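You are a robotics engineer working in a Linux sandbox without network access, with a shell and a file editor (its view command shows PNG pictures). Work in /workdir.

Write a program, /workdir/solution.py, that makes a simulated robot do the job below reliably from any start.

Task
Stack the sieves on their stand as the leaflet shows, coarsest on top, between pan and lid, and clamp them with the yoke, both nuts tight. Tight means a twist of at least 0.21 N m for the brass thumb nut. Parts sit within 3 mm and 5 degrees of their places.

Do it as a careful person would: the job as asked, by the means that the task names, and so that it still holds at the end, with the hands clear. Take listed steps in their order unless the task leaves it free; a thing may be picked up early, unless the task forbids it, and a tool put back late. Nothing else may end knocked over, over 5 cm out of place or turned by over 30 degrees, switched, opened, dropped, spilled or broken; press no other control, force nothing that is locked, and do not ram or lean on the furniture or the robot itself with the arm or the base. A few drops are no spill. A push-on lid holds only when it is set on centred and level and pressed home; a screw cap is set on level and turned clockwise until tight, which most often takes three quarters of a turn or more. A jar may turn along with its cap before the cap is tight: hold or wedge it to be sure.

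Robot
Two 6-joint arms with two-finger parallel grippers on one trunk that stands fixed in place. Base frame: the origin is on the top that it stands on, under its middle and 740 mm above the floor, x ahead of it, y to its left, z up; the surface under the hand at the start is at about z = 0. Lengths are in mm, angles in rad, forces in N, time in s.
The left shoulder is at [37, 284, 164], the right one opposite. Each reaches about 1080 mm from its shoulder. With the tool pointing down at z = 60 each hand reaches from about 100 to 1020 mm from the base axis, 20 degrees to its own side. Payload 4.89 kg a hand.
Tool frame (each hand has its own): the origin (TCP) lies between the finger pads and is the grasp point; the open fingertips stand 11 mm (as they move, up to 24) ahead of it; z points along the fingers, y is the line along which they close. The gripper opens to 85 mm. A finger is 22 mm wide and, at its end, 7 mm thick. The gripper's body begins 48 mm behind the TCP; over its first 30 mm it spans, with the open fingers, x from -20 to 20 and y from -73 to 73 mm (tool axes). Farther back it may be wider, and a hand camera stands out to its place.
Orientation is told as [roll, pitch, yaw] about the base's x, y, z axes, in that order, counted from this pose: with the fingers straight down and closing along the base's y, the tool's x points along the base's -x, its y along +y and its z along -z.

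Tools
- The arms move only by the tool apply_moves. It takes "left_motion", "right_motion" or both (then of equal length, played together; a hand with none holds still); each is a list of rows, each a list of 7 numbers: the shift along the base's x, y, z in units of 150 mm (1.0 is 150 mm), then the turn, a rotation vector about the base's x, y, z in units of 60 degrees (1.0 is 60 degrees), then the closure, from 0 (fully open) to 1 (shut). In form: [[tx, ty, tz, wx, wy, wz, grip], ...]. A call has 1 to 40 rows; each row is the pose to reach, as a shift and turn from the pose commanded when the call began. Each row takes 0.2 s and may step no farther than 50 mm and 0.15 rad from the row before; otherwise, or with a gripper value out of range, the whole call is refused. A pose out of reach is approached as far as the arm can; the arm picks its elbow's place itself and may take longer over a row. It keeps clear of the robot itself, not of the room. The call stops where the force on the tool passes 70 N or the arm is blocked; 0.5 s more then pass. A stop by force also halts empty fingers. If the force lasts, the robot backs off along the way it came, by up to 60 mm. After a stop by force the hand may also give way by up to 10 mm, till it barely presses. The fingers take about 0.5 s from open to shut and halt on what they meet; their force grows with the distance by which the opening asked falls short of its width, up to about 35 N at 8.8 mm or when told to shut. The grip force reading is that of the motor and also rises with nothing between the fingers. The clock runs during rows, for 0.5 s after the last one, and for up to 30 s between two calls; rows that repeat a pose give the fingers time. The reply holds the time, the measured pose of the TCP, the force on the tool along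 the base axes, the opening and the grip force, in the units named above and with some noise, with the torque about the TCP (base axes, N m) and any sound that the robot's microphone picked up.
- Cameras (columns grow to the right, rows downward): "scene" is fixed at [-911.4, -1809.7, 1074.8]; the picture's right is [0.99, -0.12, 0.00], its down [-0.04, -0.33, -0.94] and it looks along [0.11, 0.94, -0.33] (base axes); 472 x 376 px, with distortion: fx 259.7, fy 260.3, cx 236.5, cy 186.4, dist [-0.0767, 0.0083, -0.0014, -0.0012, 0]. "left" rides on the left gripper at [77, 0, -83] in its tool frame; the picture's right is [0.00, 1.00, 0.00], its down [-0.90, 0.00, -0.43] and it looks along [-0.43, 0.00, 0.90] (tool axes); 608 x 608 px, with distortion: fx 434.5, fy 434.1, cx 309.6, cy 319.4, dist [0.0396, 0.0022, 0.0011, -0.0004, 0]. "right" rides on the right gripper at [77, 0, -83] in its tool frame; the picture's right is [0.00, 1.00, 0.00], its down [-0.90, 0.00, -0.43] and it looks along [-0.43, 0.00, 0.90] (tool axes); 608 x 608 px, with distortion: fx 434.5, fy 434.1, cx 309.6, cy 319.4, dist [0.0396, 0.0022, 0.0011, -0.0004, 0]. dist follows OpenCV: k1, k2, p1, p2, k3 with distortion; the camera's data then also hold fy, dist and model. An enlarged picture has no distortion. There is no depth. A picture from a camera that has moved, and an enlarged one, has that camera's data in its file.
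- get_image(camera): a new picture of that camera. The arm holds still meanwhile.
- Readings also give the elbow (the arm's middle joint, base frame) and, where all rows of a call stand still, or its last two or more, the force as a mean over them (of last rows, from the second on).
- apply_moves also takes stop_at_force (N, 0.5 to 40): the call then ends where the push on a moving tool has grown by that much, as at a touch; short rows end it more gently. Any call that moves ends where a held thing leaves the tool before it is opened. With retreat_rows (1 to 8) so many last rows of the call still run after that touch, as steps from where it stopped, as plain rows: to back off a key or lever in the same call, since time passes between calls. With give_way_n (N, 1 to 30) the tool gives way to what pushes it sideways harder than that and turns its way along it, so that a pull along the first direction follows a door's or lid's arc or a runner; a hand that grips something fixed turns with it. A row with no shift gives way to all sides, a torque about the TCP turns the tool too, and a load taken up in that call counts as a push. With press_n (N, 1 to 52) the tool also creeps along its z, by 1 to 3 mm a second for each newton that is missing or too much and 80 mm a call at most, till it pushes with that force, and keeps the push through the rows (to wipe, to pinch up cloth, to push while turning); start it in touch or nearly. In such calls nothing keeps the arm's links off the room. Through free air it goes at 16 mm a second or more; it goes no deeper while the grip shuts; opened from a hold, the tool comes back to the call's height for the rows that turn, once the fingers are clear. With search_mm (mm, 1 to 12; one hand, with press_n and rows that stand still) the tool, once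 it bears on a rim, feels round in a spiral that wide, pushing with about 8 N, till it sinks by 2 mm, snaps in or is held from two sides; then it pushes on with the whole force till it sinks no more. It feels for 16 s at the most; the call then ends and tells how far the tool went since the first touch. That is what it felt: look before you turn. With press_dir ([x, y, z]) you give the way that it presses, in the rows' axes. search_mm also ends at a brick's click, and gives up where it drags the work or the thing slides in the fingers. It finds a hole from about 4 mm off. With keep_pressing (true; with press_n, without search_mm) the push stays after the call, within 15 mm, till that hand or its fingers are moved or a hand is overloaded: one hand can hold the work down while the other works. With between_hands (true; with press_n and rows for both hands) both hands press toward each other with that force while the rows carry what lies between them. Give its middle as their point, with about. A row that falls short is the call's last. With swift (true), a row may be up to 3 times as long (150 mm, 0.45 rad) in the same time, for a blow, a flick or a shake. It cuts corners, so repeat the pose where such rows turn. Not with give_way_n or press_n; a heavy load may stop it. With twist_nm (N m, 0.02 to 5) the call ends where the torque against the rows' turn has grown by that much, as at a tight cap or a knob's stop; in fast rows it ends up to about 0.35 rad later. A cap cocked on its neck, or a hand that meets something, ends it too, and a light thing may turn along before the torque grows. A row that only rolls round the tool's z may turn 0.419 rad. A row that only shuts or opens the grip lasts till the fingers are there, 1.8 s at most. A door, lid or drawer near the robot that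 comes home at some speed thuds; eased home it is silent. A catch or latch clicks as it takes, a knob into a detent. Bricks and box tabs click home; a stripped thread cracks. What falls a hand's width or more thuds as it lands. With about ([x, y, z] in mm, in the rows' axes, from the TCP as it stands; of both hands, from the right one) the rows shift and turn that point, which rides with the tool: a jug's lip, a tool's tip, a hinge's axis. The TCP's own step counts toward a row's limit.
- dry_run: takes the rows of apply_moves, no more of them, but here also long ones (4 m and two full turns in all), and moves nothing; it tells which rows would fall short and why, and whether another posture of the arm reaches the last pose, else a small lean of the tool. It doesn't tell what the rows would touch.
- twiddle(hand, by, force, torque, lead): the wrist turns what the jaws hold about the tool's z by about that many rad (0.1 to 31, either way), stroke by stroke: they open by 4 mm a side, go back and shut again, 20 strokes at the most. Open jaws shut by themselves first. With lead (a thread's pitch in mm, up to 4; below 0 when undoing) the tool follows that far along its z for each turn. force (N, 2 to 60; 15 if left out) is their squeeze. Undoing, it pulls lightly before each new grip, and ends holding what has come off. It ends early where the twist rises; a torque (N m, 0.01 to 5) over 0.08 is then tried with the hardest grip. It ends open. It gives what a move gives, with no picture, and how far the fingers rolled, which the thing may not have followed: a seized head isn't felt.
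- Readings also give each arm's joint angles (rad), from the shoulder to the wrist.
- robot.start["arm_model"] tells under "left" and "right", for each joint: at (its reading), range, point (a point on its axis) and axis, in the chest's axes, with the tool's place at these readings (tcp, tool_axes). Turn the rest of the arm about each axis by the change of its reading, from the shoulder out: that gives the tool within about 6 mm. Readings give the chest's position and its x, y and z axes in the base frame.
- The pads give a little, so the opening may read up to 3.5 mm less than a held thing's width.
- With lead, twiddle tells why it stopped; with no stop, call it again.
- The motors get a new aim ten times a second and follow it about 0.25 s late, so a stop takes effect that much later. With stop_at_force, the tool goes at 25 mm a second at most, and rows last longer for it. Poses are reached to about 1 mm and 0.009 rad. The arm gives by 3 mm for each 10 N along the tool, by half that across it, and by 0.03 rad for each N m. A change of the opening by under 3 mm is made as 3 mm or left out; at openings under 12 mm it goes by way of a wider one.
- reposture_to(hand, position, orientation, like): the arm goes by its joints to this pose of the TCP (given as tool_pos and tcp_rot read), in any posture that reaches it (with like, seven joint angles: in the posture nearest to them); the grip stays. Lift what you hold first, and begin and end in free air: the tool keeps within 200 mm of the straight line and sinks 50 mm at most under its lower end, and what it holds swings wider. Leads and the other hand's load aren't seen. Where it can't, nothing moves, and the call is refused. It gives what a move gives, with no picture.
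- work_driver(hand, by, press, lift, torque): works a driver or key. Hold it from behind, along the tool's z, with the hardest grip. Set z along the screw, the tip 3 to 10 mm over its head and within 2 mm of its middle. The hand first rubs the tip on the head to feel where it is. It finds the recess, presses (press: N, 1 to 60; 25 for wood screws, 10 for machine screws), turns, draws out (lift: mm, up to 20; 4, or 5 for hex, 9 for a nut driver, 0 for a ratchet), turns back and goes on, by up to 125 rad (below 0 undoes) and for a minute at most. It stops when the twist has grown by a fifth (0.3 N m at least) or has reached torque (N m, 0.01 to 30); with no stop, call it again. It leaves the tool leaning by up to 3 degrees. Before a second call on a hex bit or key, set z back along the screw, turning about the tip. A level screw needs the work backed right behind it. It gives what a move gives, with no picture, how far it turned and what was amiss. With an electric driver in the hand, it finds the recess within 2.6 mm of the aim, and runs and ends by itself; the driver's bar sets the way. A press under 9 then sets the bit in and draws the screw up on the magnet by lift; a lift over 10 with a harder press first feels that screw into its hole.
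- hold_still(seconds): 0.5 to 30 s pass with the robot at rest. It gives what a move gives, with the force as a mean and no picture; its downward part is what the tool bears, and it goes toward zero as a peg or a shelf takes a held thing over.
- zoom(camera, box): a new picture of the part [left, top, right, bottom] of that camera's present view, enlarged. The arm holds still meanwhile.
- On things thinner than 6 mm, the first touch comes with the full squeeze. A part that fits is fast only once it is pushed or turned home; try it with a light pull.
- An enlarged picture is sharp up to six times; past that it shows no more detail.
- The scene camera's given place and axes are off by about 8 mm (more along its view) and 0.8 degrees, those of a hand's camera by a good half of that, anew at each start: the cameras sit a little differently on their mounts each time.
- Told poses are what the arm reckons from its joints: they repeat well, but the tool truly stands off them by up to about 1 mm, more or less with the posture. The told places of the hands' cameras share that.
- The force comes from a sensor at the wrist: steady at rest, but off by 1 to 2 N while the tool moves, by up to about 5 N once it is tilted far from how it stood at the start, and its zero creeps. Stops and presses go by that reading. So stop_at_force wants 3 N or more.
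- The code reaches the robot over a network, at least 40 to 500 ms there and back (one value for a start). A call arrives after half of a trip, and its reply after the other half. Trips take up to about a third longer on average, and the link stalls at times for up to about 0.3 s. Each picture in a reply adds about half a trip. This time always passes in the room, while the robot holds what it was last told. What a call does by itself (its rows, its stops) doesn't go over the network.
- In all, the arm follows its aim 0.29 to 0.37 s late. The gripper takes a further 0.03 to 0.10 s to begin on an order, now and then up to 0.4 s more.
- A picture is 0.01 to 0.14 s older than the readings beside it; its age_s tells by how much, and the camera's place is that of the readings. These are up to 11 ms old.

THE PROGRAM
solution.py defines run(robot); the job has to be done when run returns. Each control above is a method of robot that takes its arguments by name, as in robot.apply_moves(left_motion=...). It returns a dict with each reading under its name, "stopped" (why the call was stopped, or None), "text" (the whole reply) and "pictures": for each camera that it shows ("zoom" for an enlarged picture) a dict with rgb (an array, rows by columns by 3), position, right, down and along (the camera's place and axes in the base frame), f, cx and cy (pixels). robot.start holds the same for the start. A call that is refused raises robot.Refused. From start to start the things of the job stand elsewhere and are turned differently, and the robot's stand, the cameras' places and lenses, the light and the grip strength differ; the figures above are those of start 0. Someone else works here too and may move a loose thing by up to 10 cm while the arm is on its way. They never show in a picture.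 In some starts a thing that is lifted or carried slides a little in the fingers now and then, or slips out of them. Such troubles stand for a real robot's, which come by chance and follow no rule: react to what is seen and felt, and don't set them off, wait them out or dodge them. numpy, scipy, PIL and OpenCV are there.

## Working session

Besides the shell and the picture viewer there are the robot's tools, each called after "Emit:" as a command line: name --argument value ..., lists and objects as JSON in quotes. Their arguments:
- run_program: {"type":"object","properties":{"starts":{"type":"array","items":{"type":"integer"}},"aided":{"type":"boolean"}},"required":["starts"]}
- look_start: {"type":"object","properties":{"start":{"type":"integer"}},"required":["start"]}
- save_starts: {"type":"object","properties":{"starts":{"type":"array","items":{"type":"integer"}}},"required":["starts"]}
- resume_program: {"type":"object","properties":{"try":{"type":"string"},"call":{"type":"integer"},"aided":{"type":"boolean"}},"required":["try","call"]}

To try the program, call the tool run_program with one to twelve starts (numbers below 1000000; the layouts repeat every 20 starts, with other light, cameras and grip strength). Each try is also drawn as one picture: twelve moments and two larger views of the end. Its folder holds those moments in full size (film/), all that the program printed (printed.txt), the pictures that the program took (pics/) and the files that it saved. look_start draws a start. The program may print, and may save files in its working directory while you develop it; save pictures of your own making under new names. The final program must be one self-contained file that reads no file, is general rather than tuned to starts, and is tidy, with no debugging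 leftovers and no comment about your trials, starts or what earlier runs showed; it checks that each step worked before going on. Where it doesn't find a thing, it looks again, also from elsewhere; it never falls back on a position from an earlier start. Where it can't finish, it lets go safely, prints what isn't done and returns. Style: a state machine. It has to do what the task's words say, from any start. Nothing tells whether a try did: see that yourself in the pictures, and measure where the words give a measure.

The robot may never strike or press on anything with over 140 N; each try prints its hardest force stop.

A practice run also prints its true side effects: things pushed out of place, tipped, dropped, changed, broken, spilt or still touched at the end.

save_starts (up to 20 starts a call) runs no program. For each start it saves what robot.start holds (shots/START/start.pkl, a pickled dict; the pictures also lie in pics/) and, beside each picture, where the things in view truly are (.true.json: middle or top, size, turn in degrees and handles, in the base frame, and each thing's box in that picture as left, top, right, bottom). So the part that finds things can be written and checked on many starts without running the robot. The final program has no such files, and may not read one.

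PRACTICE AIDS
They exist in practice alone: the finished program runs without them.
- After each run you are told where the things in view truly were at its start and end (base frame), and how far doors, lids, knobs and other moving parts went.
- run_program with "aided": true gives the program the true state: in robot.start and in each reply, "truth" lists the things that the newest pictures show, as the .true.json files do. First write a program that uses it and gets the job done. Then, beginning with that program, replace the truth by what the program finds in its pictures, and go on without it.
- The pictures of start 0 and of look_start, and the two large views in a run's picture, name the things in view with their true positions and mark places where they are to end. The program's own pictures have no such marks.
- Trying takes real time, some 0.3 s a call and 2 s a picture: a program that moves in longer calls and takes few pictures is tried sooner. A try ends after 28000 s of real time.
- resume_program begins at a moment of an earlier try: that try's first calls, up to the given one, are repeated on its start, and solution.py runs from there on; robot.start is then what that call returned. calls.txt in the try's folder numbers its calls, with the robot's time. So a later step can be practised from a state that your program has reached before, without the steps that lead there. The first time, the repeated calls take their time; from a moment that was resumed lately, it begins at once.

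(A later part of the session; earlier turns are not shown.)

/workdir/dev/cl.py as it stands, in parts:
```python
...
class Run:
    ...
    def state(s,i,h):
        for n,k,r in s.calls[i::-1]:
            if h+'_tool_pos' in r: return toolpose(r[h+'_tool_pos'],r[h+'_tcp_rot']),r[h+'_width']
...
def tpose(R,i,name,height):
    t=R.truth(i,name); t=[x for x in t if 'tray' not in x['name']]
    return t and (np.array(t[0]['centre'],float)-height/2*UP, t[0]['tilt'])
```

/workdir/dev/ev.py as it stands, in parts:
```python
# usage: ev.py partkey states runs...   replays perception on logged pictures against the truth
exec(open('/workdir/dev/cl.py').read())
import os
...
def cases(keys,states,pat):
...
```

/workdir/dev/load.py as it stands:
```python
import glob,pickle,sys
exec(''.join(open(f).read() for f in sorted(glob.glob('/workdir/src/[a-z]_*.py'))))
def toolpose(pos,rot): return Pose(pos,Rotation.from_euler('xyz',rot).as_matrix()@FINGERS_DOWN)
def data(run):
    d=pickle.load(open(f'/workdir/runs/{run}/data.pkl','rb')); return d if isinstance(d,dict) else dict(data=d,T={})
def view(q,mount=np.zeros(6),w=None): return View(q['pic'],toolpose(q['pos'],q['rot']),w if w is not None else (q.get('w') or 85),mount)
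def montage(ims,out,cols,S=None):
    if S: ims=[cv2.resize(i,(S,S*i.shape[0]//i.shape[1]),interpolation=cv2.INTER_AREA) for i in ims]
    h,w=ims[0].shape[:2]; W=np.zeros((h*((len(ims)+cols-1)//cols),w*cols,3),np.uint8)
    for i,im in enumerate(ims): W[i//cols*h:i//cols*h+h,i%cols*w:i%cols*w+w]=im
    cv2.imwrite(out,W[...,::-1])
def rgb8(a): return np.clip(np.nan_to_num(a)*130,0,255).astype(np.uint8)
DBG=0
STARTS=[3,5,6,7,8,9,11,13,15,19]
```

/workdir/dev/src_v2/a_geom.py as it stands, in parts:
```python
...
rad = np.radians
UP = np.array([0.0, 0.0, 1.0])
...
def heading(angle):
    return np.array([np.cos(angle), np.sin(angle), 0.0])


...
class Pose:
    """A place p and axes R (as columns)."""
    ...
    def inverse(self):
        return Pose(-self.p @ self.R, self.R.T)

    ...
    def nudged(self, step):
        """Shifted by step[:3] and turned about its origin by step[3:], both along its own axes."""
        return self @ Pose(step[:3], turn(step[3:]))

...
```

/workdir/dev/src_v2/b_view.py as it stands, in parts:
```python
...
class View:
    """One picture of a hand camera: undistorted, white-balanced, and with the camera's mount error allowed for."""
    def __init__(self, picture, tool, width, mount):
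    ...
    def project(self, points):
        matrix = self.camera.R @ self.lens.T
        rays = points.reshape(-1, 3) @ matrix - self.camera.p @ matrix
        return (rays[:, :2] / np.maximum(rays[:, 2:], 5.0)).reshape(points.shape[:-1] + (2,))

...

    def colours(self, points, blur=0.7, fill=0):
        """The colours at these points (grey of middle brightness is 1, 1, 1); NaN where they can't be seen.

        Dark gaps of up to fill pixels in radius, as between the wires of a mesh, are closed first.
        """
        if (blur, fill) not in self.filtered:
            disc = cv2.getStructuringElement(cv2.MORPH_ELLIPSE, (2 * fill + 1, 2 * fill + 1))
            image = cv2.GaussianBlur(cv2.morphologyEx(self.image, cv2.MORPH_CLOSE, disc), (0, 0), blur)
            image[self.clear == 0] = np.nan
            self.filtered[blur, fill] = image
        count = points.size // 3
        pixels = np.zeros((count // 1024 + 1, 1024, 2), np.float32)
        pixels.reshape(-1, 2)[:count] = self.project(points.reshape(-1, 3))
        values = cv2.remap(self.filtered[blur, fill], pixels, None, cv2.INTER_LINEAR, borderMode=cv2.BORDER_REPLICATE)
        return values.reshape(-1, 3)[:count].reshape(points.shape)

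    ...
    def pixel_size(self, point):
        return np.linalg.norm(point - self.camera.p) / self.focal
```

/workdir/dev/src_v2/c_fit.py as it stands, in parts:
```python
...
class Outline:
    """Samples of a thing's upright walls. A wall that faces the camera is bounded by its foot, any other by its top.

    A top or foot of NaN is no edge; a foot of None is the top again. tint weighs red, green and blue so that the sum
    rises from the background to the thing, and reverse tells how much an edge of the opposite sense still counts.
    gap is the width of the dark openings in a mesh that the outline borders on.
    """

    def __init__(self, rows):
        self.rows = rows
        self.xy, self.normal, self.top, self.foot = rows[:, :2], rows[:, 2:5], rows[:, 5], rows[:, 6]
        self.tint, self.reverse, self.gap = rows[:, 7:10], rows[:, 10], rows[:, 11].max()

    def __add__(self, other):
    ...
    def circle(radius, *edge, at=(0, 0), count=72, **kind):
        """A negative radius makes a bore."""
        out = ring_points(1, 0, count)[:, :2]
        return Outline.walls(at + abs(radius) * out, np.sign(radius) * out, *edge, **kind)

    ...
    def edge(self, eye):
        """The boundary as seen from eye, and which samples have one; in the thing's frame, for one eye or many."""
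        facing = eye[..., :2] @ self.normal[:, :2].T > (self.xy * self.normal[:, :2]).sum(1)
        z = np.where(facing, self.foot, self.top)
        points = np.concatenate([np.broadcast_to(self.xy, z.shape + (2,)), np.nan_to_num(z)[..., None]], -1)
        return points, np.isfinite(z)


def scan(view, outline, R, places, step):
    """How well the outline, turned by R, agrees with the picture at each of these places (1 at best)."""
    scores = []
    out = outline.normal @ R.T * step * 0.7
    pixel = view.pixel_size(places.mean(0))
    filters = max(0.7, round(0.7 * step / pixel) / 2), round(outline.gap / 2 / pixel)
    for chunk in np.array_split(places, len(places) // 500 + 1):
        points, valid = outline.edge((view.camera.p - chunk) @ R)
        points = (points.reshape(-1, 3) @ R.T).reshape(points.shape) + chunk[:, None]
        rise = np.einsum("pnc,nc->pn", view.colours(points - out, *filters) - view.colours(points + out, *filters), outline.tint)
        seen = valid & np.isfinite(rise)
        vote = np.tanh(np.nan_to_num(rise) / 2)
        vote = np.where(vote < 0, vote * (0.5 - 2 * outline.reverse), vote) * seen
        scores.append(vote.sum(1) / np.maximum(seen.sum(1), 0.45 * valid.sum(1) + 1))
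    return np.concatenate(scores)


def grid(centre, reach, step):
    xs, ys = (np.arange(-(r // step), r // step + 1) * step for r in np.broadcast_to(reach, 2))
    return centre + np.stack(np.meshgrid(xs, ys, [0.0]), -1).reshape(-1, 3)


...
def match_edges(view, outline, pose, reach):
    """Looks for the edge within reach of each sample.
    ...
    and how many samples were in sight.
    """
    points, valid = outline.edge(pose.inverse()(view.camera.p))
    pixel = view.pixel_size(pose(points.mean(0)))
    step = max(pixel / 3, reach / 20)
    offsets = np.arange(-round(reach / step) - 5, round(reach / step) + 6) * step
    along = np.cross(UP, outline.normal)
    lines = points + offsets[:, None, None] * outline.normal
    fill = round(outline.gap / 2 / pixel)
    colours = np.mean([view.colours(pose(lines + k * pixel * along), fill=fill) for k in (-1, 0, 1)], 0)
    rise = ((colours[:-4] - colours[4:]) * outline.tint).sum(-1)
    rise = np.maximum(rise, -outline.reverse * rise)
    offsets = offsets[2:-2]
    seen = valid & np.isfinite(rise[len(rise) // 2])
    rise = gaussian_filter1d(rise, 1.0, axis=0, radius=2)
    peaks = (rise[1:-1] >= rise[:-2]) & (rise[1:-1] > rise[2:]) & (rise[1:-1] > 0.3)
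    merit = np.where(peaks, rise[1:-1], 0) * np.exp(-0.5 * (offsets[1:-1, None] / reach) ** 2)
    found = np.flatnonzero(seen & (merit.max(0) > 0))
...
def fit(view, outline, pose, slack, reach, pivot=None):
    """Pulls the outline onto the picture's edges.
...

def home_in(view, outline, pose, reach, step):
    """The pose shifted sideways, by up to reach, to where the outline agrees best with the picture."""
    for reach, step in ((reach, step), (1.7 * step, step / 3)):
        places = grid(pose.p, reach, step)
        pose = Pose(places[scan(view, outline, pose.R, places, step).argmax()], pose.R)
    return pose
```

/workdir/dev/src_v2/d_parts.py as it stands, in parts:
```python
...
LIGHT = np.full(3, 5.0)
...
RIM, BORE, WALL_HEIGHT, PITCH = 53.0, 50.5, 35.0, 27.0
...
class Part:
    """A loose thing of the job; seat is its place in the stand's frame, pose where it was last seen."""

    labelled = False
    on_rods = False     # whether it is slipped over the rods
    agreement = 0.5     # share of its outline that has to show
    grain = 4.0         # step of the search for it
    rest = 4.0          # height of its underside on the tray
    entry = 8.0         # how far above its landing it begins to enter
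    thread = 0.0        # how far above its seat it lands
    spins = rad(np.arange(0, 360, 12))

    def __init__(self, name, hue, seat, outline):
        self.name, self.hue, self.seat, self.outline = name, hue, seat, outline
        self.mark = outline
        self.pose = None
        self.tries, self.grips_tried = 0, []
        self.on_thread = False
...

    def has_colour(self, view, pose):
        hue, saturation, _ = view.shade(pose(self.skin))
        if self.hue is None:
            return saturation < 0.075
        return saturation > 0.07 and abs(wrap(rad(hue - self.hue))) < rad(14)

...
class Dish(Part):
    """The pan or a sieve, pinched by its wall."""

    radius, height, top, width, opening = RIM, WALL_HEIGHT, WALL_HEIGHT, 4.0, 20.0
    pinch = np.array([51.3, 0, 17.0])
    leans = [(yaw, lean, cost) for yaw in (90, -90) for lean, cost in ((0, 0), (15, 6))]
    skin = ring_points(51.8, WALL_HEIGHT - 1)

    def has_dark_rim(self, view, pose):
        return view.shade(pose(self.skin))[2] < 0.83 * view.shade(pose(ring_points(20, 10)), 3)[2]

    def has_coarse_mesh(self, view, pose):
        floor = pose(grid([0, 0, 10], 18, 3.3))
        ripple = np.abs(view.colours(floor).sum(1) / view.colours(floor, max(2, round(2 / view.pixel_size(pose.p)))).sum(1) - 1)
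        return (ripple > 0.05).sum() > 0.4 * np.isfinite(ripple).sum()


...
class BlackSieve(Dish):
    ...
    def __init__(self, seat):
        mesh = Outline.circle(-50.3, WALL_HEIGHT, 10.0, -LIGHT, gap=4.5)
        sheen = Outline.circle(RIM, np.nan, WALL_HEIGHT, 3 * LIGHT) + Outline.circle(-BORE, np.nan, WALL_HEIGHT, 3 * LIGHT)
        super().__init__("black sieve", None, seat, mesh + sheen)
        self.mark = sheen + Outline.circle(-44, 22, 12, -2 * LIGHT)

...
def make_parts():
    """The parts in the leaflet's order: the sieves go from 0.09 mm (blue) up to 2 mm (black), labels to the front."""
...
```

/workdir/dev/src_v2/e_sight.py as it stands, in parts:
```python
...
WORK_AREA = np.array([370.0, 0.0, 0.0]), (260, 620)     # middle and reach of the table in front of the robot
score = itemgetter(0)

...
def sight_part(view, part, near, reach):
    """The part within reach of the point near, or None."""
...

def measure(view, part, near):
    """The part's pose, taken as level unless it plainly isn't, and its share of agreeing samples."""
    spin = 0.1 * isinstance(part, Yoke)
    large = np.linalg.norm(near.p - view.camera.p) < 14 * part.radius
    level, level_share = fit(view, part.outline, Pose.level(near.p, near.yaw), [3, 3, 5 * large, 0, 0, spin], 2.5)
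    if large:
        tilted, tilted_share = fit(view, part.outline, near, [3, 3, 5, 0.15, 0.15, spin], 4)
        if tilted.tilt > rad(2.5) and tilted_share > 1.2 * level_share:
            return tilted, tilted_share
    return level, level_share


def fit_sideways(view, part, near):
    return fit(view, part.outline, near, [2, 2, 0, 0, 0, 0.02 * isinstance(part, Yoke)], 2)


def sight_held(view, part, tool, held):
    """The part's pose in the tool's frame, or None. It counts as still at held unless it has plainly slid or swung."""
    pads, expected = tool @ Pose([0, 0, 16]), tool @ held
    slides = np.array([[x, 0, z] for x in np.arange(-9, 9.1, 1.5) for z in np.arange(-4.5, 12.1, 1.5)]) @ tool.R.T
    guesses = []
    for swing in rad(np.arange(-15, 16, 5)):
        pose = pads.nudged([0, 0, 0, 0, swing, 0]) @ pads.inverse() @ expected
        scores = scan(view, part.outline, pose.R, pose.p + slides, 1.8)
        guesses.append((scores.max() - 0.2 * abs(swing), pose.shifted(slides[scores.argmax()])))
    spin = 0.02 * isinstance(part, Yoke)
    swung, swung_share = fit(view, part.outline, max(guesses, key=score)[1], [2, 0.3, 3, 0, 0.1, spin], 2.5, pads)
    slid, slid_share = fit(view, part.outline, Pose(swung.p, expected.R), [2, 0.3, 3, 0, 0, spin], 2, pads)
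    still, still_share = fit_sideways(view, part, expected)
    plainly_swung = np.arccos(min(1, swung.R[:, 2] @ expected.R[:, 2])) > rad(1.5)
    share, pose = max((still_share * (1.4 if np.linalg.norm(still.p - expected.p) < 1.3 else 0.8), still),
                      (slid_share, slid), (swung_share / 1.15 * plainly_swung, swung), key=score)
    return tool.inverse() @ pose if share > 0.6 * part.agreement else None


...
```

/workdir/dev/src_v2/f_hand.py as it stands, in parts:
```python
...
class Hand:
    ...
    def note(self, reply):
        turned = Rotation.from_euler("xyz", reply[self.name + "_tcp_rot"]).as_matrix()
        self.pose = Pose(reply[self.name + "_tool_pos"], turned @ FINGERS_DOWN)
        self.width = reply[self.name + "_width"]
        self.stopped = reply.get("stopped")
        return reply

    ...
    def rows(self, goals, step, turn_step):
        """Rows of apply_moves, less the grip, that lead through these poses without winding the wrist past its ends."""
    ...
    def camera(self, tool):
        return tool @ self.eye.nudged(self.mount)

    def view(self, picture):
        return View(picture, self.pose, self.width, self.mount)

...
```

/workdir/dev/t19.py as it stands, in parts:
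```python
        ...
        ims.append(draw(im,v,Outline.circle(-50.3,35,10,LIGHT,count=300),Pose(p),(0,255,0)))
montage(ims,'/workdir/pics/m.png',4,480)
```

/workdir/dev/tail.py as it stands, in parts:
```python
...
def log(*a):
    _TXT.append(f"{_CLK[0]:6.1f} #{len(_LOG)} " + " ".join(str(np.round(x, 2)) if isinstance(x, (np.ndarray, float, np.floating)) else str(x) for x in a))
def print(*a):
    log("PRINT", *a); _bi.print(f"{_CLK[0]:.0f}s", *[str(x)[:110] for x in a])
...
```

```bash
cd /workdir && export OMP_NUM_THREADS=1 && python3 - <<'E'
import re
s=open('src/b_view.py').read()
a=s.index('    def colours('); b=s.index('        count = points.size')
s=s[:a]+'''    def mesh(self, radius):
        """How much the picture looks like a mesh with openings of up to this radius in pixels, from 0 to 1."""
        def morph(image, kind, size):
            return cv2.morphologyEx(image, kind, cv2.getStructuringElement(cv2.MORPH_ELLIPSE, (2 * size + 1,) * 2))

        grey = cv2.GaussianBlur(np.log(np.maximum(self.image.mean(2), 0.02)), (0, 0), max(0.5, radius / 8))
        wires = morph(grey, cv2.MORPH_CLOSE, radius)
        ripple = morph(wires - morph(grey, cv2.MORPH_OPEN, radius), cv2.MORPH_OPEN, 2 * radius)
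        return np.minimum(ripple / 0.15, 1)

    def colours(self, points, blur=0.7, gap=0):
        """The colours at these points (grey of middle brightness is 1, 1, 1); NaN where they can't be seen.

        With a gap (mm), the red channel tells instead where there is a mesh with openings that wide.
        """
        radius = gap and max(1, round(gap / 2 / self.pixel_size(points.reshape(-1, 3)[0])))
        if (blur, radius) not in self.filtered:
            image = cv2.GaussianBlur(np.dstack([self.mesh(radius), self.image[..., 1:]]) if gap else self.image, (0, 0), blur)
            image[self.clear == 0] = np.nan
            self.filtered[blur, radius] = image
'''+s[b:].replace('self.filtered[blur, fill]','self.filtered[blur, radius]')
open('src/b_view.py','w').write(s)
s=open('src/c_fit.py').read()
s=s.replace("filters = max(0.7, round(0.7 * step / pixel) / 2), round(outline.gap / 2 / pixel)","filters = max(0.7, round(0.7 * step / pixel) / 2), outline.gap")
s=s.replace("    fill = round(outline.gap / 2 / pixel)\n","").replace("fill=fill","gap=outline.gap")
s=s.replace("gap is the width of the dark openings in a mesh that the outline borders on.","gap is the width of the openings in a mesh that the outline borders on (see View.colours).")
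open('src/c_fit.py','w').write(s)
s=open('src/d_parts.py').read()
a=s.index("        mesh = Outline.circle(-50.3"); b=s.index("    def has_colour",a)
s=s[:a]+'''        mesh = Outline.circle(-50.3, WALL_HEIGHT, 10.0, [-8, 0, 0], gap=3.0)
        sheen = sum((Outline.circle(r, np.nan, WALL_HEIGHT, [0, 22, 22]) for r in (RIM, -BORE)), mesh)
        super().__init__("black sieve", None, seat, sheen)
        self.mark = Outline(sheen.rows[72:]) + Outline.circle(-44, 22, 12, -2 * LIGHT)

'''+s[b:]
open('src/d_parts.py','w').write(s)
E
cat > dev/t20.py <<'E'
exec(open('/workdir/dev/ev.py').read().split("if __name__")[0])
# radial offset of the mesh edge (near / far side) with the pose pinned by height
out=[]
for R,i,n,part,tp,t in cases(['black'],['read_label','inspect','approach'],['016']):
    if t['tilt']>0: continue
    v=R.nview(i); mesh=Outline(part.outline.rows[:72]); tp[2]=4 if tp[2]<20 else 158
    p,sh=fit(v,part.outline,home_in(v,part.outline,Pose(tp),3,1),[2,2,0,0,0,0],2)
    pts,pix,nor,k=match_edges(v,mesh,p,2)
    inner=v.project(p(pts*[.99,.99,1])); at=v.project(p(pts))
    d=((pix-at)*nor).sum(1)/((at-inner)*nor).sum(1)*.503
    near=pts[:,2]>20
    print(R.name,i,n['state'],round(v.pixel_size(p.p),2),round(sh,2),len(pts),k,np.round([np.median(d[near]),np.median(d[~near]),np.median(abs(d-np.median(d)))],2))
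E
python3 dev/t20.py | head -30
```

```text
016_start100 241 read_label 0.28 0.79 71 72 [ 0.54 -0.01  0.22]
016_start100 245 approach 0.43 0.78 56 57 [ 0.01 -0.28  0.25]
016_start100 264 inspect 0.29 0.64 72 72 [ 0.65 -0.04  0.33]
016_start101 240 read_label 0.28 0.83 67 72 [0.37 0.04 0.19]
016_start101 244 approach 0.53 0.16 0 13 [nan nan nan]
016_start101 259 read_label 0.28 0.83 62 72 [ 0.32 -0.02  0.15]
016_start101 263 approach 0.44 0.65 55 56 [0.12 0.28 0.27]
016_start101 286 read_label 0.28 0.82 67 72 [0.3  0.06 0.16]
016_start101 290 approach 0.44 0.55 55 55 [0.36 0.22 0.33]
016_start101 312 inspect 0.29 0.76 69 72 [0.32 0.12 0.16]
016_start101 347 read_label 0.29 0.78 69 72 [0.38 0.2  0.22]
016_start101 351 approach 0.4 0.46 62 62 [0.28 0.12 0.34]
016_start101 608 inspect 0.29 0.87 70 72 [0.19 0.11 0.2 ]
016_start102 222 read_label 0.28 0.81 70 72 [0.25 0.11 0.15]
016_start102 226 approach 0.44 0.66 54 56 [0.42 0.22 0.31]
016_start102 244 inspect 0.29 0.79 72 72 [0.46 0.07 0.25]
016_start104 232 read_label 0.28 0.88 70 72 [ 0.3  -0.03  0.19]
016_start104 236 approach 0.42 0.76 53 59 [ 0.17 -0.01  0.24]
016_start104 254 inspect 0.29 0.78 68 72 [0.38 0.2  0.27]
016_start105 325 read_label 0.28 0.8 66 72 [0.28 0.14 0.17]
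016_start105 329 approach 0.43 0.76 55 57 [0.19 0.04 0.37]
016_start105 352 read_label 0.28 0.83 65 72 [0.28 0.02 0.2 ]
016_start105 356 approach 0.42 0.67 55 57 [0.42 0.06 0.28]
016_start105 377 inspect 0.29 0.72 70 72 [0.39 0.27 0.21]
016_start109 256 read_label 0.29 0.66 70 72 [0.65 0.09 0.31]
016_start109 259 read_label 0.29 0.83 65 72 [ 0.38 -0.08  0.24]
016_start109 262 read_label 0.29 0.77 70 72 [0.47 0.07 0.21]
016_start109 266 read_label 0.29 0.75 49 72 [ 0.36 -0.1   0.12]
016_start109 269 read_label 0.29 0.76 66 72 [ 0.45 -0.07  0.25]
016_start109 272 read_label 0.29 0.62 67 72 [0.73 0.05 0.34]
numpy/_core/fromnumeric.py:3860: RuntimeWarning: Mean of empty slice.
  return _methods._mean(a, axis=axis, dtype=dtype,
numpy/_core/_methods.py:144: RuntimeWarning: invalid value encountered in scalar divide
  ret = ret.dtype.type(ret / rcount)
```

```bash
cd /workdir && export OMP_NUM_THREADS=1 && python3 - <<'E'
s=open('src/d_parts.py').read()
s=s.replace("Outline.circle(-50.3, WALL_HEIGHT, 10.0, [-8","Outline.circle(-BORE, WALL_HEIGHT, 10.0, [-8")
s=s.replace("    thread = 0.0  ","    play = 9.0          # how far it can slide across the pads\n    thread = 0.0  ")
s=s.replace("    pinch = np.array([51.3, 0, 17.0])","    play = 1.5\n    pinch = np.array([51.3, 0, 17.0])")
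open('src/d_parts.py','w').write(s)
s=open('src/e_sight.py').read()
a=s.index("def measure("); b=s.index("def fit_sideways")
s=s[:a]+'''def measure(view, part, near):
    """The part's pose, taken as level unless it plainly isn't, and its share of agreeing samples."""
    spin = 0.1 * isinstance(part, Yoke)
    large = np.linalg.norm(near.p - view.camera.p) < 14 * part.radius
    level, level_share = fit(view, part.outline, Pose.level(near.p, near.yaw), [3, 3, 5 * large, 0, 0, spin], 2.5)
    if not large or level_share > 0.85:
        return level, level_share
    top = Pose(part.top * UP)
    leans = [lean * heading(a) for lean in rad([7, 14, 22]) for a in rad(np.arange(0, 360, 45))]
    guesses = [best_of(view, part.outline, pose.R, grid(pose.p, 6, 3), 3)
               for pose in ((level @ top).nudged([0, 0, 0, *lean]) @ top.inverse() for lean in leans)]
    starts = [near] + [pose for _, pose in sorted(guesses, key=score)[-3:]]
    tilted, tilted_share = max((fit(view, part.outline, pose, [3, 3, 5, 0.1, 0.1, spin], 4) for pose in starts), key=share_of)
    if tilted.tilt > rad(2.5) and tilted_share > 1.2 * level_share:
        return tilted, tilted_share
    return level, level_share


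'''+s[b:]
s=s.replace("score = itemgetter(0)","score, share_of = itemgetter(0), itemgetter(1)")
a=s.index("    slides = np.array"); b=s.index("    still, still_share")
s=s[:a]+'''    slides = np.array([[x, 0, z] for x in np.arange(-part.play, part.play + 1, 1.5) for z in np.arange(-4.5, 12.1, 1.5)])
    guesses = []
    for swing in rad(np.arange(-15, 16, 5)):
        pose = pads.nudged([0, 0, 0, 0, swing, 0]) @ pads.inverse() @ expected
        value, pose = best_of(view, part.outline, pose.R, pose.p + slides @ tool.R.T, 1.8)
        guesses.append((value - 0.2 * abs(swing), pose))
    across, spin = part.play / 4, 0.02 * isinstance(part, Yoke)
    swung, swung_share = fit(view, part.outline, max(guesses, key=score)[1], [across, 0.3, 3, 0, 0.1, spin], 2.5, pads)
    slid, slid_share = fit(view, part.outline, Pose(swung.p, expected.R), [across, 0.3, 3, 0, 0, spin], 2, pads)
'''+s[b:]
open('src/e_sight.py','w').write(s)
s=open('src/c_fit.py').read()
a=s.index("def home_in(")
s=s[:a]+'''def best_of(view, outline, R, places, step):
    """The best score at any of these places, and that pose."""
    scores = scan(view, outline, R, places, step)
    return scores.max(), Pose(places[scores.argmax()], R)


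def home_in(view, outline, pose, reach, step):
    """The pose shifted sideways, by up to reach, to where the outline agrees best with the picture."""
    for reach, step in ((reach, step), (1.7 * step, step / 3)):
        _, pose = best_of(view, outline, pose.R, grid(pose.p, reach, step), step)
    return pose
'''
open('src/c_fit.py','w').write(s)
E
time python3 dev/ev.py black,pan find,read_label,inspect,approach,carry,aim 016 | cut -c1-120
```

```text
016_start101 271 carry black sieve [ 1.1 -1.3 -2.6  1.8] tilt 0
016_start101 328 find black sieve None tilt 0
016_start101 359 carry black sieve [ 1.8  3.1 -2.8  2.4] tilt 3
016_start101 361 aim black sieve None tilt 3
016_start101 373 find black sieve [-4.6  0.   3.5 -1.9] tilt 11
016_start101 385 find black sieve [-4.5 -1.8  6.1  1.1] tilt 11
016_start101 398 read_label black sieve [-0.3 -2.   3.3  0.4] tilt 11
016_start101 418 read_label black sieve [-1.1 -0.7  3.9  0.3] tilt 7
016_start101 421 read_label black sieve [ 5.   0.3  7.  -1. ] tilt 7
016_start101 468 approach black sieve [ 1.2 -1.6  3.7 -0. ] tilt 7
016_start101 476 carry black sieve [ 2.3  2.6 -4.3 -1.8] tilt 2
016_start101 478 aim black sieve [ 2.   2.2 -3.8 -1.7] tilt 2
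016_start101 530 read_label black sieve [ 6.2  0.4  7.6 -0.5] tilt 7
016_start101 581 approach black sieve [ 4.1  2.9 -3.7  2.3] tilt 7
016_start105 88 aim pan [ 1.3 -0.6 -7.3  2.1] tilt 0
016_start105 105 approach pan [ 1.  -1.7  2.6 -2. ] tilt 2
016_start105 113 carry pan [ 0.6 -2.4  4.1  0.3] tilt 0
016_start105 115 aim pan [ 0.5 -2.4  4.9 -0.7] tilt 1
016_start105 184 carry pan [ 1.6 -0.3 -4.2  0.3] tilt 0
016_start105 186 aim pan [ 1.8 -0.5 -3.7  0.1] tilt 0
016_start109 276 approach black sieve [-0.2  5.6  6.9  0. ] tilt 0
016_start109 284 carry black sieve [-1.7 -2.5  9.7 12. ] tilt 1
016_start109 317 carry black sieve [-0.7 -1.2 -3.5  0.3] tilt 0
('pan', 'find') 8 / 8 [-0.3 -0.1 -0.   0.1] [0.8 1.  0.6 0.3]
('pan', 'approach') 7 / 8 [-0.5 -0.2 -0.4  0. ] [0.7 0.9 0.1 0. ]
('pan', 'carry') 6 / 8 [-0.5 -0.2  0.2 -0.1] [0.8 0.9 0.2 0.6]
('pan', 'aim') 5 / 8 [-0.6 -0.3  0.4 -0.1] [0.8 0.6 0.2 0.5]
('pan', 'inspect') 7 / 7 [-0.6  0.   0.4 -0.1] [0.5 0.9 0.6 0.8]
('black sieve', 'find') 31 / 34 [ 0.6  0.5  0.5 -0. ] [0.7 0.6 0.7 0.3]
('black sieve', 'read_label') 28 / 32 [ 0.8  0.4  0.7 -0.1] [0.5 0.6 0.5 0.3]
('black sieve', 'approach') 11 / 14 [ 0.1  0.1  0.1 -0.1] [0.8 0.4 0.6 0.4]
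('black sieve', 'carry') 7 / 12 [ 0.2 -0.  -0.1 -0.1] [1.3 1.  0.7 0.7]
('black sieve', 'aim') 7 / 9 [-0.   0.2 -0.2  0. ] [1.  0.9 0.7 1.1]
('black sieve', 'inspect') 8 / 8 [ 0.4 -0.1  0.3  0. ] [0.6 0.8 0.3 0.1]
real	1m3.232s
user	1m3.117s
sys	0m1.084s
```

```bash
cd /workdir && export OMP_NUM_THREADS=1 && cat > dev/t21.py <<'E'
exec(open('/workdir/dev/cl.py').read())
ims=[]
for a in sys.argv[1:]:
    r,i=a.split(':'); i=int(i); R=Run(r); n=R.note(i); v=R.nview(i); part=make_parts()[n['done']]; tool=R.state(i,n['hand'])[0]
    im=rgb8(v.image); im[v.clear==0]//=2
    if n['state'] in('carry','aim'):
        ex=tool@n['gripped']; h=sight_held(v,part,tool,n['gripped']); still,sh=fit_sideways(v,part,ex)
        print(a,'still',round(sh,2),np.round((still.p-ex.p)@tool.R,1),'res',h and np.round(h.p-n['gripped'].p,1))
        ps=[(ex,(0,255,0)),(h and tool@h,(255,0,255))]
    else:
        tp,_=tpose(R,i,part.name,part.height); p=sight_part(v,part,tp,12); ps=[(Pose(tp),(0,255,0)),(p,(255,0,255))]
        print(a,p and np.round(p.p-tp,1),p and fit_sideways(v,part,p)[1])
    for p,c in ps:
        if p:
            pts,ok=part.outline.edge(p.inverse()(v.camera.p))
            for u in v.project(p(pts[ok])): cv2.circle(im,tuple(np.round(u).astype(int).tolist()),1,c,-1)
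    ims.append(im)
montage(ims,'/workdir/pics/m.png',3,608)
E
python3 dev/t21.py 016_start101:271 016_start101:361 016_start109:317 016_start105:88 016_start105:184 016_start101:421
```

```text
016_start101:271 still 0.19 [ 0.1 -0.3 -0. ] res [-2.4 -0.   4. ]
016_start101:361 still 0.12 [ 0.1  2.2 -0. ] res None
016_start109:317 still 0.53 [-1.6  1.8  0. ] res [-2.3  0.2  3.1]
016_start105:88 still 0.42 [ 0.1  1.3 -0. ] res [ 0. -0.  7.]
016_start105:184 still 0.42 [1.7 1.5 0. ] res [0.6 0.2 4.9]
016_start101:421 [ 4.5 -1.5  7.1] 0.6458333333333334
```

View /workdir/pics/m.png

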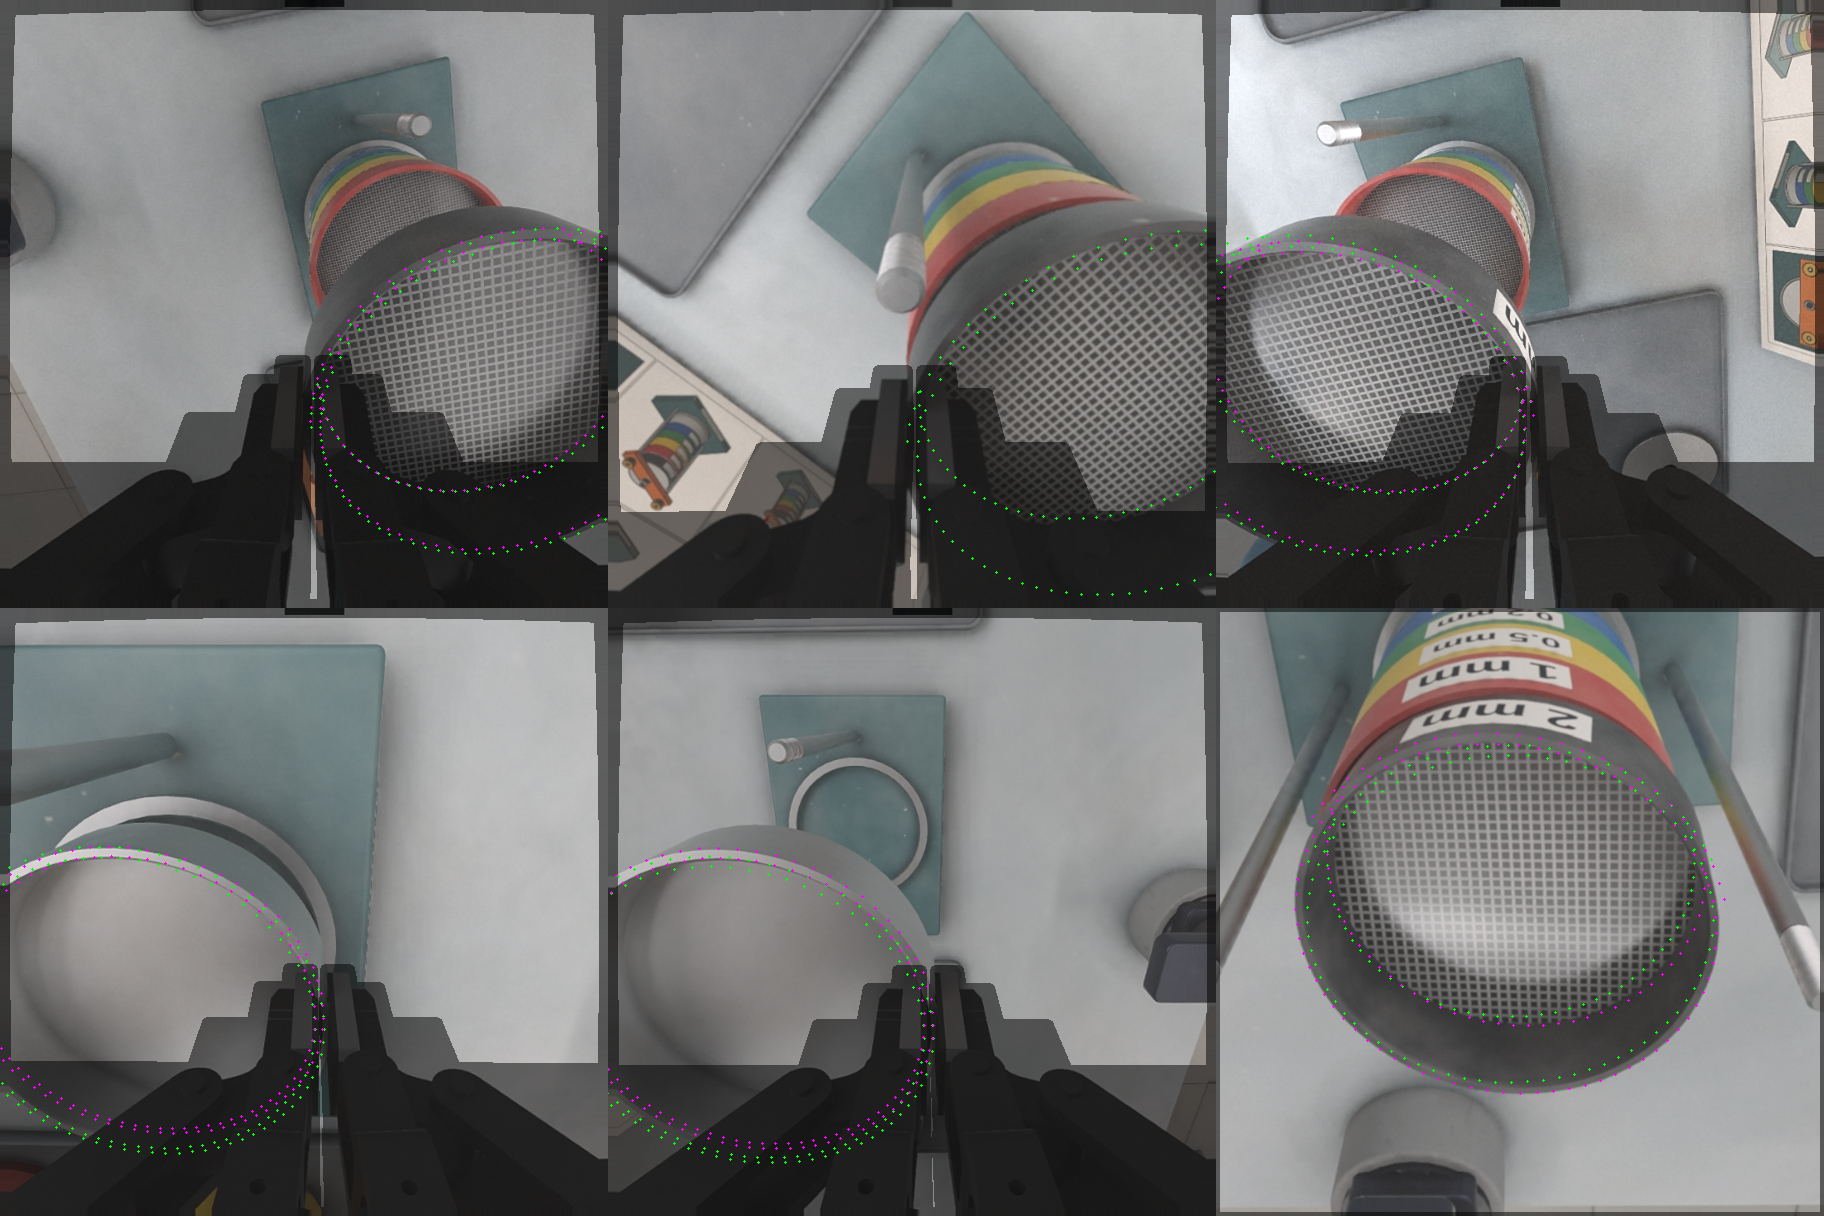

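```bash
cd /workdir && grep -h "AIM \(blue\|green\|yellow\|red\)" runs/016*/log.txt | sed 's/.*AIM \([a-z]*\) sieve held \(\[[^]]*\] \[[^]]*\]\).*/\1 \2/' | paste - - - ; grep -h "AIM \(lid\|yoke\|first\|second\)" runs/016*/log.txt | sed 's/.*AIM \([a-z]*\).* held \(\[[^]]*\] \[[^]]*\]\).*/\1 \2/' | sort | paste - - -; export OMP_NUM_THREADS=1; cat > dev/t22.py <<'E'
exec(open('/workdir/dev/cl.py').read())
ims=[]
for a in sys.argv[1:]:
    r,i=a.split(':'); i=int(i); R=Run(r); n=R.note(i); v=R.nview(i); part=make_parts()[n['done']]
    tp,_=tpose(R,i,part.name,part.height); p=sight_part(v,part,tp,12)
    ims.append(rgb8(v.image*.8))
montage(ims,'/workdir/pics/m.png',3,608)
E
grep -h "FIND pan\|INSPECT pan" runs/016_start10[025]/log.txt | cut -c1-40
```

```text
blue [-0.7 -0.7  0.1] [ 0.1 -0.   0. ]	green [-0.3  1.8 -0.4] [ 0.1 -0.1 -0.1]	yellow [-0.4 -0.8 -0.3] [-0.   0.  -0.1]
red [-1.1 -1.  -0.1] [ 0.2  0.3 -0. ]	blue [ 0.3 -2.1  0.8] [ 0.  -0.  -0.3]	green [-0.1 -0.   0.2] [0.  0.1 0.1]
yellow [ 0.6 -1.8  0. ] [0.3 0.1 0.1]	red [ 1.3 -1.6 -0.2] [-0.2 -0.3  0.1]	blue [ 0.  -0.4 -0.2] [ 0.  -0.2 -0.3]
green [0.5 1.6 0. ] [-0.2  0.3 -0.2]	yellow [ 0.7  0.2 -0.2] [-0.1  0.1 -0. ]	red [ 0.1 -0.2  0.3] [0.1 0.1 0. ]
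blue [-0.9 -0.3  0.3] [-0.2 -0.4 -0.2]	green [-0.3  1.5 -0.2] [-0.   0.  -0.1]	yellow [-0.3 -0.3  0.7] [ 0.4 -0.1 -0.2]
red [-0.7 -0.4 -0.1] [-0.1  0.2  0.2]	blue [0.1 0.4 0.1] [-0.1 -0.3  0.1]	green [1.5 0.2 0.2] [-0.  -0.1  0.3]
yellow [ 0.1  0.  -0.3] [-0.1  0.   0.1]	red [0.3 0.1 0.5] [-0.   0.1 -0.1]	blue [-0.7  0.3  5.7] [-0.4 -0.  -0.2]
blue [ 0.5  0.1 -0.2] [-0.   0.2 -0.3]	green [-0.7  1.7  0.1] [-0.1  0.   0. ]	yellow [ 0.2 -0.2  0.3] [ 0.4 -0.   0.3]
red [-1.4 -0.2  4.8] [ 0.3  0.1 -0.1]		
first [ 0.3 -0.5  0.5] [-0.2  0.1 -0.2]	first [ 0.5  0.4 -0.4] [0.1 0.1 0. ]	first [ 0.9 -0.6  0.3] [0.3 0.1 0.2]
first [-0.1 -1.3  0. ] [-0.3 -0.  -0.2]	first [0.4 1.  0. ] [-0.1  0.2 -0.3]	first [0.7 0.7 0.6] [-0.1 -0.  -0.1]
lid [ 0.1 -0.3 -0.1] [ 0.3 -0.1 -0.1]	lid [ 0.9 -0.6 -0.8] [-0.1 -0.2 -0.1]	lid [-0.2  0.6  0.3] [-0.2  0.   0.4]
lid [-0.3  1.4  0.3] [-0.2  0.   0.1]	lid [-0.7  1.  -0.1] [-0.1  0.2 -0.2]	lid [0.1 0.8 0.7] [0.3 0.1 0.1]
second [ 0.2 -0.8  0. ] [-0.1  0.1  0. ]	second [ 0.5  0.7 -0.6] [ 0.1 -0.   0.4]	second [ 0.6 -0.2  0.5] [-0.2  0.1  0.3]
second [ 0.7  0.7 -0.6] [ 0.  -0.1 -0.2]	second [ 0.9 -0.4 -0.1] [0.  0.1 0.1]	second [0.4 0.1 0.3] [-0.1 -0.   0. ]
yoke [ 0.8  0.7 -0.1] [-0.3 -0.1  0.1]	yoke [-0.1  1.1 -0.2] [ 0.1  0.1 -0.1]	yoke [-0.1 -0.9 -0. ] [ 0.2 -0.   0.1]
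yoke [-0.2  1.2  1. ] [-0.2 -0.1 -0.1]	yoke [-0.4  0.7  1. ] [-0.1  0.   0.1]	yoke [0.1 1.  0.3] [-0.  0. -0.]
  74.9 #76 FIND pan [ 326.1 -246.2    3.
 103.9 #97 INSPECT pan drift [-0.35  0.5
  70.7 #73 FIND pan [ 327.5 -196.7    4.
 100.5 #96 INSPECT pan drift [-0.24  0.3
  88.1 #75 FIND pan [ 330.4 -304.6    4.
 123.0 #98 INSPECT pan drift [-1.59  0.6
 125.0 #102 FIND pan [303.3 -90.7  25.8]
 212.8 #173 FIND pan [305.3 -91.1  23.5]
 249.7 #194 INSPECT pan drift [ 0.11 -0.
```

```bash
cd /workdir && export OMP_NUM_THREADS=1 && cat > dev/t23.py <<'E'
exec(open('/workdir/dev/ev.py').read().split("if __name__")[0])
# dishes in hand: free y,z fit with x pinned at the pads' middle
for R,i,n,part,tp,t in cases(sys.argv[1].split(','),['grip','carry','aim'],sys.argv[2:]):
    v=R.nview(i); tool=R.state(i,n['hand'])[0]; g=n['gripped']
    if n['state']=='grip':
        g=next((R.note(j)['gripped'] for j in range(i+1,i+3) if R.notes[j]['gripped']),None)
    if not g: continue
    nom=Pose([0,np.sign(g.p[1])*51.3,g.p[2]],g.R); ex=tool@nom
    sl=np.array([[0,y,z] for y in np.arange(-2.5,2.6,.5) for z in np.arange(-4,10.1,1)])@tool.R.T
    sc,p=best_of(v,part.outline,ex.R,ex.p+sl,1.2)
    q,sh=fit(v,part.outline,p,[.05,1,3,0,0,0],1.2,Pose(p.p,tool.R))
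    print(R.name[4:],i,n['state'][:4],part.name[:5],np.round((q.p-ex.p)@tool.R,1)[1:],round(sc,2),round(sh,2),'Tz',round(ex.p[2]-tp[2],1),end=' | ' if n['state']!='aim' else '\n')
E
python3 dev/t23.py pan,black 016 | cut -c1-230
```

```text
start100 83 grip pan [1.7 0.3] 0.43 0.63 Tz -0.4 | start100 87 carr pan [ 2.1 -1.8] 0.31 0.42 Tz 0.4 | start100 89 aim pan [ 1.7 -1.6] 0.35 0.39 Tz 0.4
start100 249 grip black [ 0.9 -1.4] 0.5 0.6 Tz -1.1 | start100 253 carr black [ 1.8 -1.3] 0.33 0.41 Tz 0.0 | start100 255 aim black [ 0.7 -0.7] 0.3 0.39 Tz -0.1
start101 85 grip pan [ 0.6 -2.4] 0.29 0.28 Tz -0.4 | start101 89 carr pan [-1.1  1.4] 0.25 0.3 Tz 0.2 | start101 91 aim pan [-0.3 -0.3] 0.27 0.28 Tz 0.7
start101 267 grip black [-0.9  5.1] 0.45 0.49 Tz 0.3 | start101 271 carr black [0.8 2.5] 0.38 0.23 Tz 1.4 | start101 294 grip black [-1.9 -0.2] 0.48 0.58 Tz 0.3 | start101 298 carr black [-2.8 -1.7] 0.29 0.42 Tz 0.1 | start101 300
start101 355 grip black [3.5 6.6] 0.15 0.16 Tz 0.5 | start101 359 carr black [-0.2 -2.2] 0.15 0.16 Tz 0.4 | start101 361 aim black [2.8 4.7] 0.16 0.12 Tz 0.6
start101 472 grip black [-1.4 -5.6] 0.19 0.23 Tz -3.5 | start101 476 carr black [ 2.8 -1.9] 0.18 0.21 Tz -4.3 | start101 478 aim black [ 1.4 -1.6] 0.21 0.19 Tz -3.8
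start101 585 grip black [ 0.5 -2.8] 0.22 0.23 Tz -1.0 | start101 589 carr black [ 0.8 -2.6] 0.24 0.28 Tz -0.2 | start101 591 aim black [ 0.9 -1.5] 0.24 0.3 Tz 0.2
start102 82 grip pan [0.1 2.8] 0.42 0.6 Tz -0.2 | start102 86 carr pan [-0.   3.3] 0.34 0.51 Tz 0.3 | start102 88 aim pan [-0.1  4.2] 0.36 0.42 Tz 0.3
start102 230 grip black [-1.1 -0.7] 0.41 0.43 Tz 0.2 | start102 234 carr black [-0.7  1. ] 0.44 0.55 Tz 0.0 | start102 236 aim black [-1.   0.4] 0.42 0.41 Tz 0.8
start104 85 grip pan [ 0.1 -0.2] 0.25 0.39 Tz -0.2 | start104 89 carr pan [0.9 0.3] 0.27 0.37 Tz 0.3 | start104 91 aim pan [1. 0.] 0.27 0.37 Tz 0.2
start104 240 grip black [-1.  -0.1] 0.45 0.46 Tz -0.5 | start104 244 carr black [ 0.8 -0.4] 0.18 0.35 Tz 0.0 | start104 246 aim black [ 0.5 -0.4] 0.17 0.37 Tz 0.1
start105 82 grip pan [-1.7  5.3] 0.47 0.46 Tz -0.6 | start105 86 carr pan [-0.8  5.9] 0.43 0.51 Tz 0.1 | start105 88 aim pan [-0.1  5.2] 0.5 0.44 Tz -0.3
start105 109 grip pan [1.3 8.2] 0.36 0.42 Tz 3.6 | start105 113 carr pan [1.4 9.1] 0.36 0.51 Tz 4.1 | start105 115 aim pan [1.8 9.1] 0.37 0.37 Tz 4.9
start105 180 grip pan [-0.6 -1.4] 0.38 0.51 Tz -0.5 | start105 184 carr pan [-0.6  5.2] 0.44 0.49 Tz 0.7 | start105 186 aim pan [-0.6  4.1] 0.47 0.44 Tz 0.5
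start105 333 grip black [ 0.3 -0.1] 0.44 0.49 Tz -0.3 | start105 337 carr black [ 1.1 -3.5] 0.2 0.23 Tz -0.1 | start105 364 grip black [-0.7 -0.1] 0.44 0.56 Tz 0.1 | start105 368 carr black [2.9 2.8] 0.37 0.32 Tz 0.9 | start105 37
start109 82 grip pan [1.5 3.9] 0.46 0.53 Tz -0.3 | start109 86 carr pan [1.6 2.4] 0.41 0.44 Tz -0.0 | start109 88 aim pan [1.3 2.1] 0.43 0.39 Tz 0.5
start109 280 grip black [2.9 2.1] 0.48 0.47 Tz 4.0 | start109 284 carr black [3.9 2.4] 0.3 0.44 Tz 4.9 | start109 313 grip black [ 3.6 -5.8] 0.39 0.58 Tz -0.9 | start109 317 carr black [ 3.1 -3.3] 0.37 0.46 Tz -0.4 | start109 319 
```

```bash
cd /workdir && export OMP_NUM_THREADS=1 && python3 - <<'E'
s=open('src/d_parts.py').read()
s=s.replace("    play = 9.0          # how far it can slide across the pads\n","    play = 9.0          # how far it can slide across the pads\n    creep = 1.3         # how far it may seem to shift in a firm grip\n")
s=s.replace("    play = 1.5\n","    play, creep = 1.5, 3.5\n")
open('src/d_parts.py','w').write(s)
s=open('src/e_sight.py').read()
s=s.replace("return fit(view, part.outline, near, [2, 2, 0, 0, 0, 0.02 * isinstance(part, Yoke)], 2)","return fit(view, part.outline, home_in(view, part.outline, near, 2, 1), [2, 2, 0, 0, 0, 0.02 * isinstance(part, Yoke)], 1.5)")
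s=s.replace("np.linalg.norm(still.p - expected.p) < 1.3 else 0.8","np.linalg.norm(still.p - expected.p) < part.creep else 0.8")
s=s.replace("across, spin = part.play / 4,","across, spin = min(part.play, 2),").replace("[across, 0.3, 3,","[across, 0.5, 3,")
open('src/e_sight.py','w').write(s)
E
cat > dev/t24.py <<'E'
exec(open('/workdir/dev/ev.py').read().split("if __name__")[0])
# in-hand: redo baseline, then real and made-up slides
rng=np.random.default_rng(1); E={}; base=None
for R,i,n,part,tp,t in cases(sys.argv[1].split(','),['grip','carry','aim'],sys.argv[2:]):
    if R.calls[i][0]=='zoom': continue
    v=R.nview(i); tool=R.state(i,n['hand'])[0]
    if n['state']=='grip':
        g=next((R.note(j)['gripped'] for j in range(i+1,i+3) if R.notes[j]['gripped']),None)
        if not g: base=None; continue
        src=Pose(n['pose'].p,(tool@g).R); p,sh=fit_sideways(v,part,src); base=tool.inverse()@p
        if abs(src.p[2]-tp[2])>2 or t['tilt']>1: base=None
        if sh<.5*part.agreement and base: print(R.name,i,'grip share',sh)
        continue
    if not base: continue
    h=sight_held(v,part,tool,base); e=h and (tool@h).p-tp
    ok=h is not None and np.abs(e).max()<2.6 and np.degrees(abs((tool@h).tilt))-t['tilt']<2
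    E.setdefault(part.name,[]).append([ok,0,0])
    if not ok: print(R.name,i,part.name,'real',h and np.round(e,1),h and np.round(h.p-base.p,1)); continue
    d=np.array([0 if isinstance(part,Dish) else rng.uniform(-5,5),0,rng.uniform(3,7)])
    h2=sight_held(v,part,tool,Pose(h.p-d,h.R))
    E[part.name][-1][1:]=[h2 is not None and np.linalg.norm(h2.p-h.p)<1.5, h2 is None]
for k,e in E.items(): print(k,len(e),np.sum(e,0))
E
time python3 dev/t24.py pan,sieve,lid,yoke,nut 016
```

```text
016_start101 355 grip share 0.11574074074074076
016_start101 359 black sieve real [ 2.8  3.5 -1.9] [-2.9 -0.2  2.2]
016_start101 361 black sieve real None None
016_start104 246 black sieve real [ 0.3 -3.2  0.1] [-2.  -0.3 -0. ]
016_start104 379 second nut real [-3.3  1.7  1.7] [ 0.  -0.2  0. ]
016_start105 457 yoke real [-0.1 -2.7 -0.1] [-0.  -0.3 -0. ]
pan 14 [14  1  1]
blue sieve 14 [14 13  0]
green sieve 12 [12  8  0]
yellow sieve 12 [12 12  0]
red sieve 12 [12 12  0]
black sieve 16 [13  7  0]
lid 12 [12 12  0]
yoke 27 [26 26  0]
first nut 12 [12 12  0]
second nut 10 [9 9 0]
real	0m43.153s
user	0m43.803s
sys	0m1.335s
```

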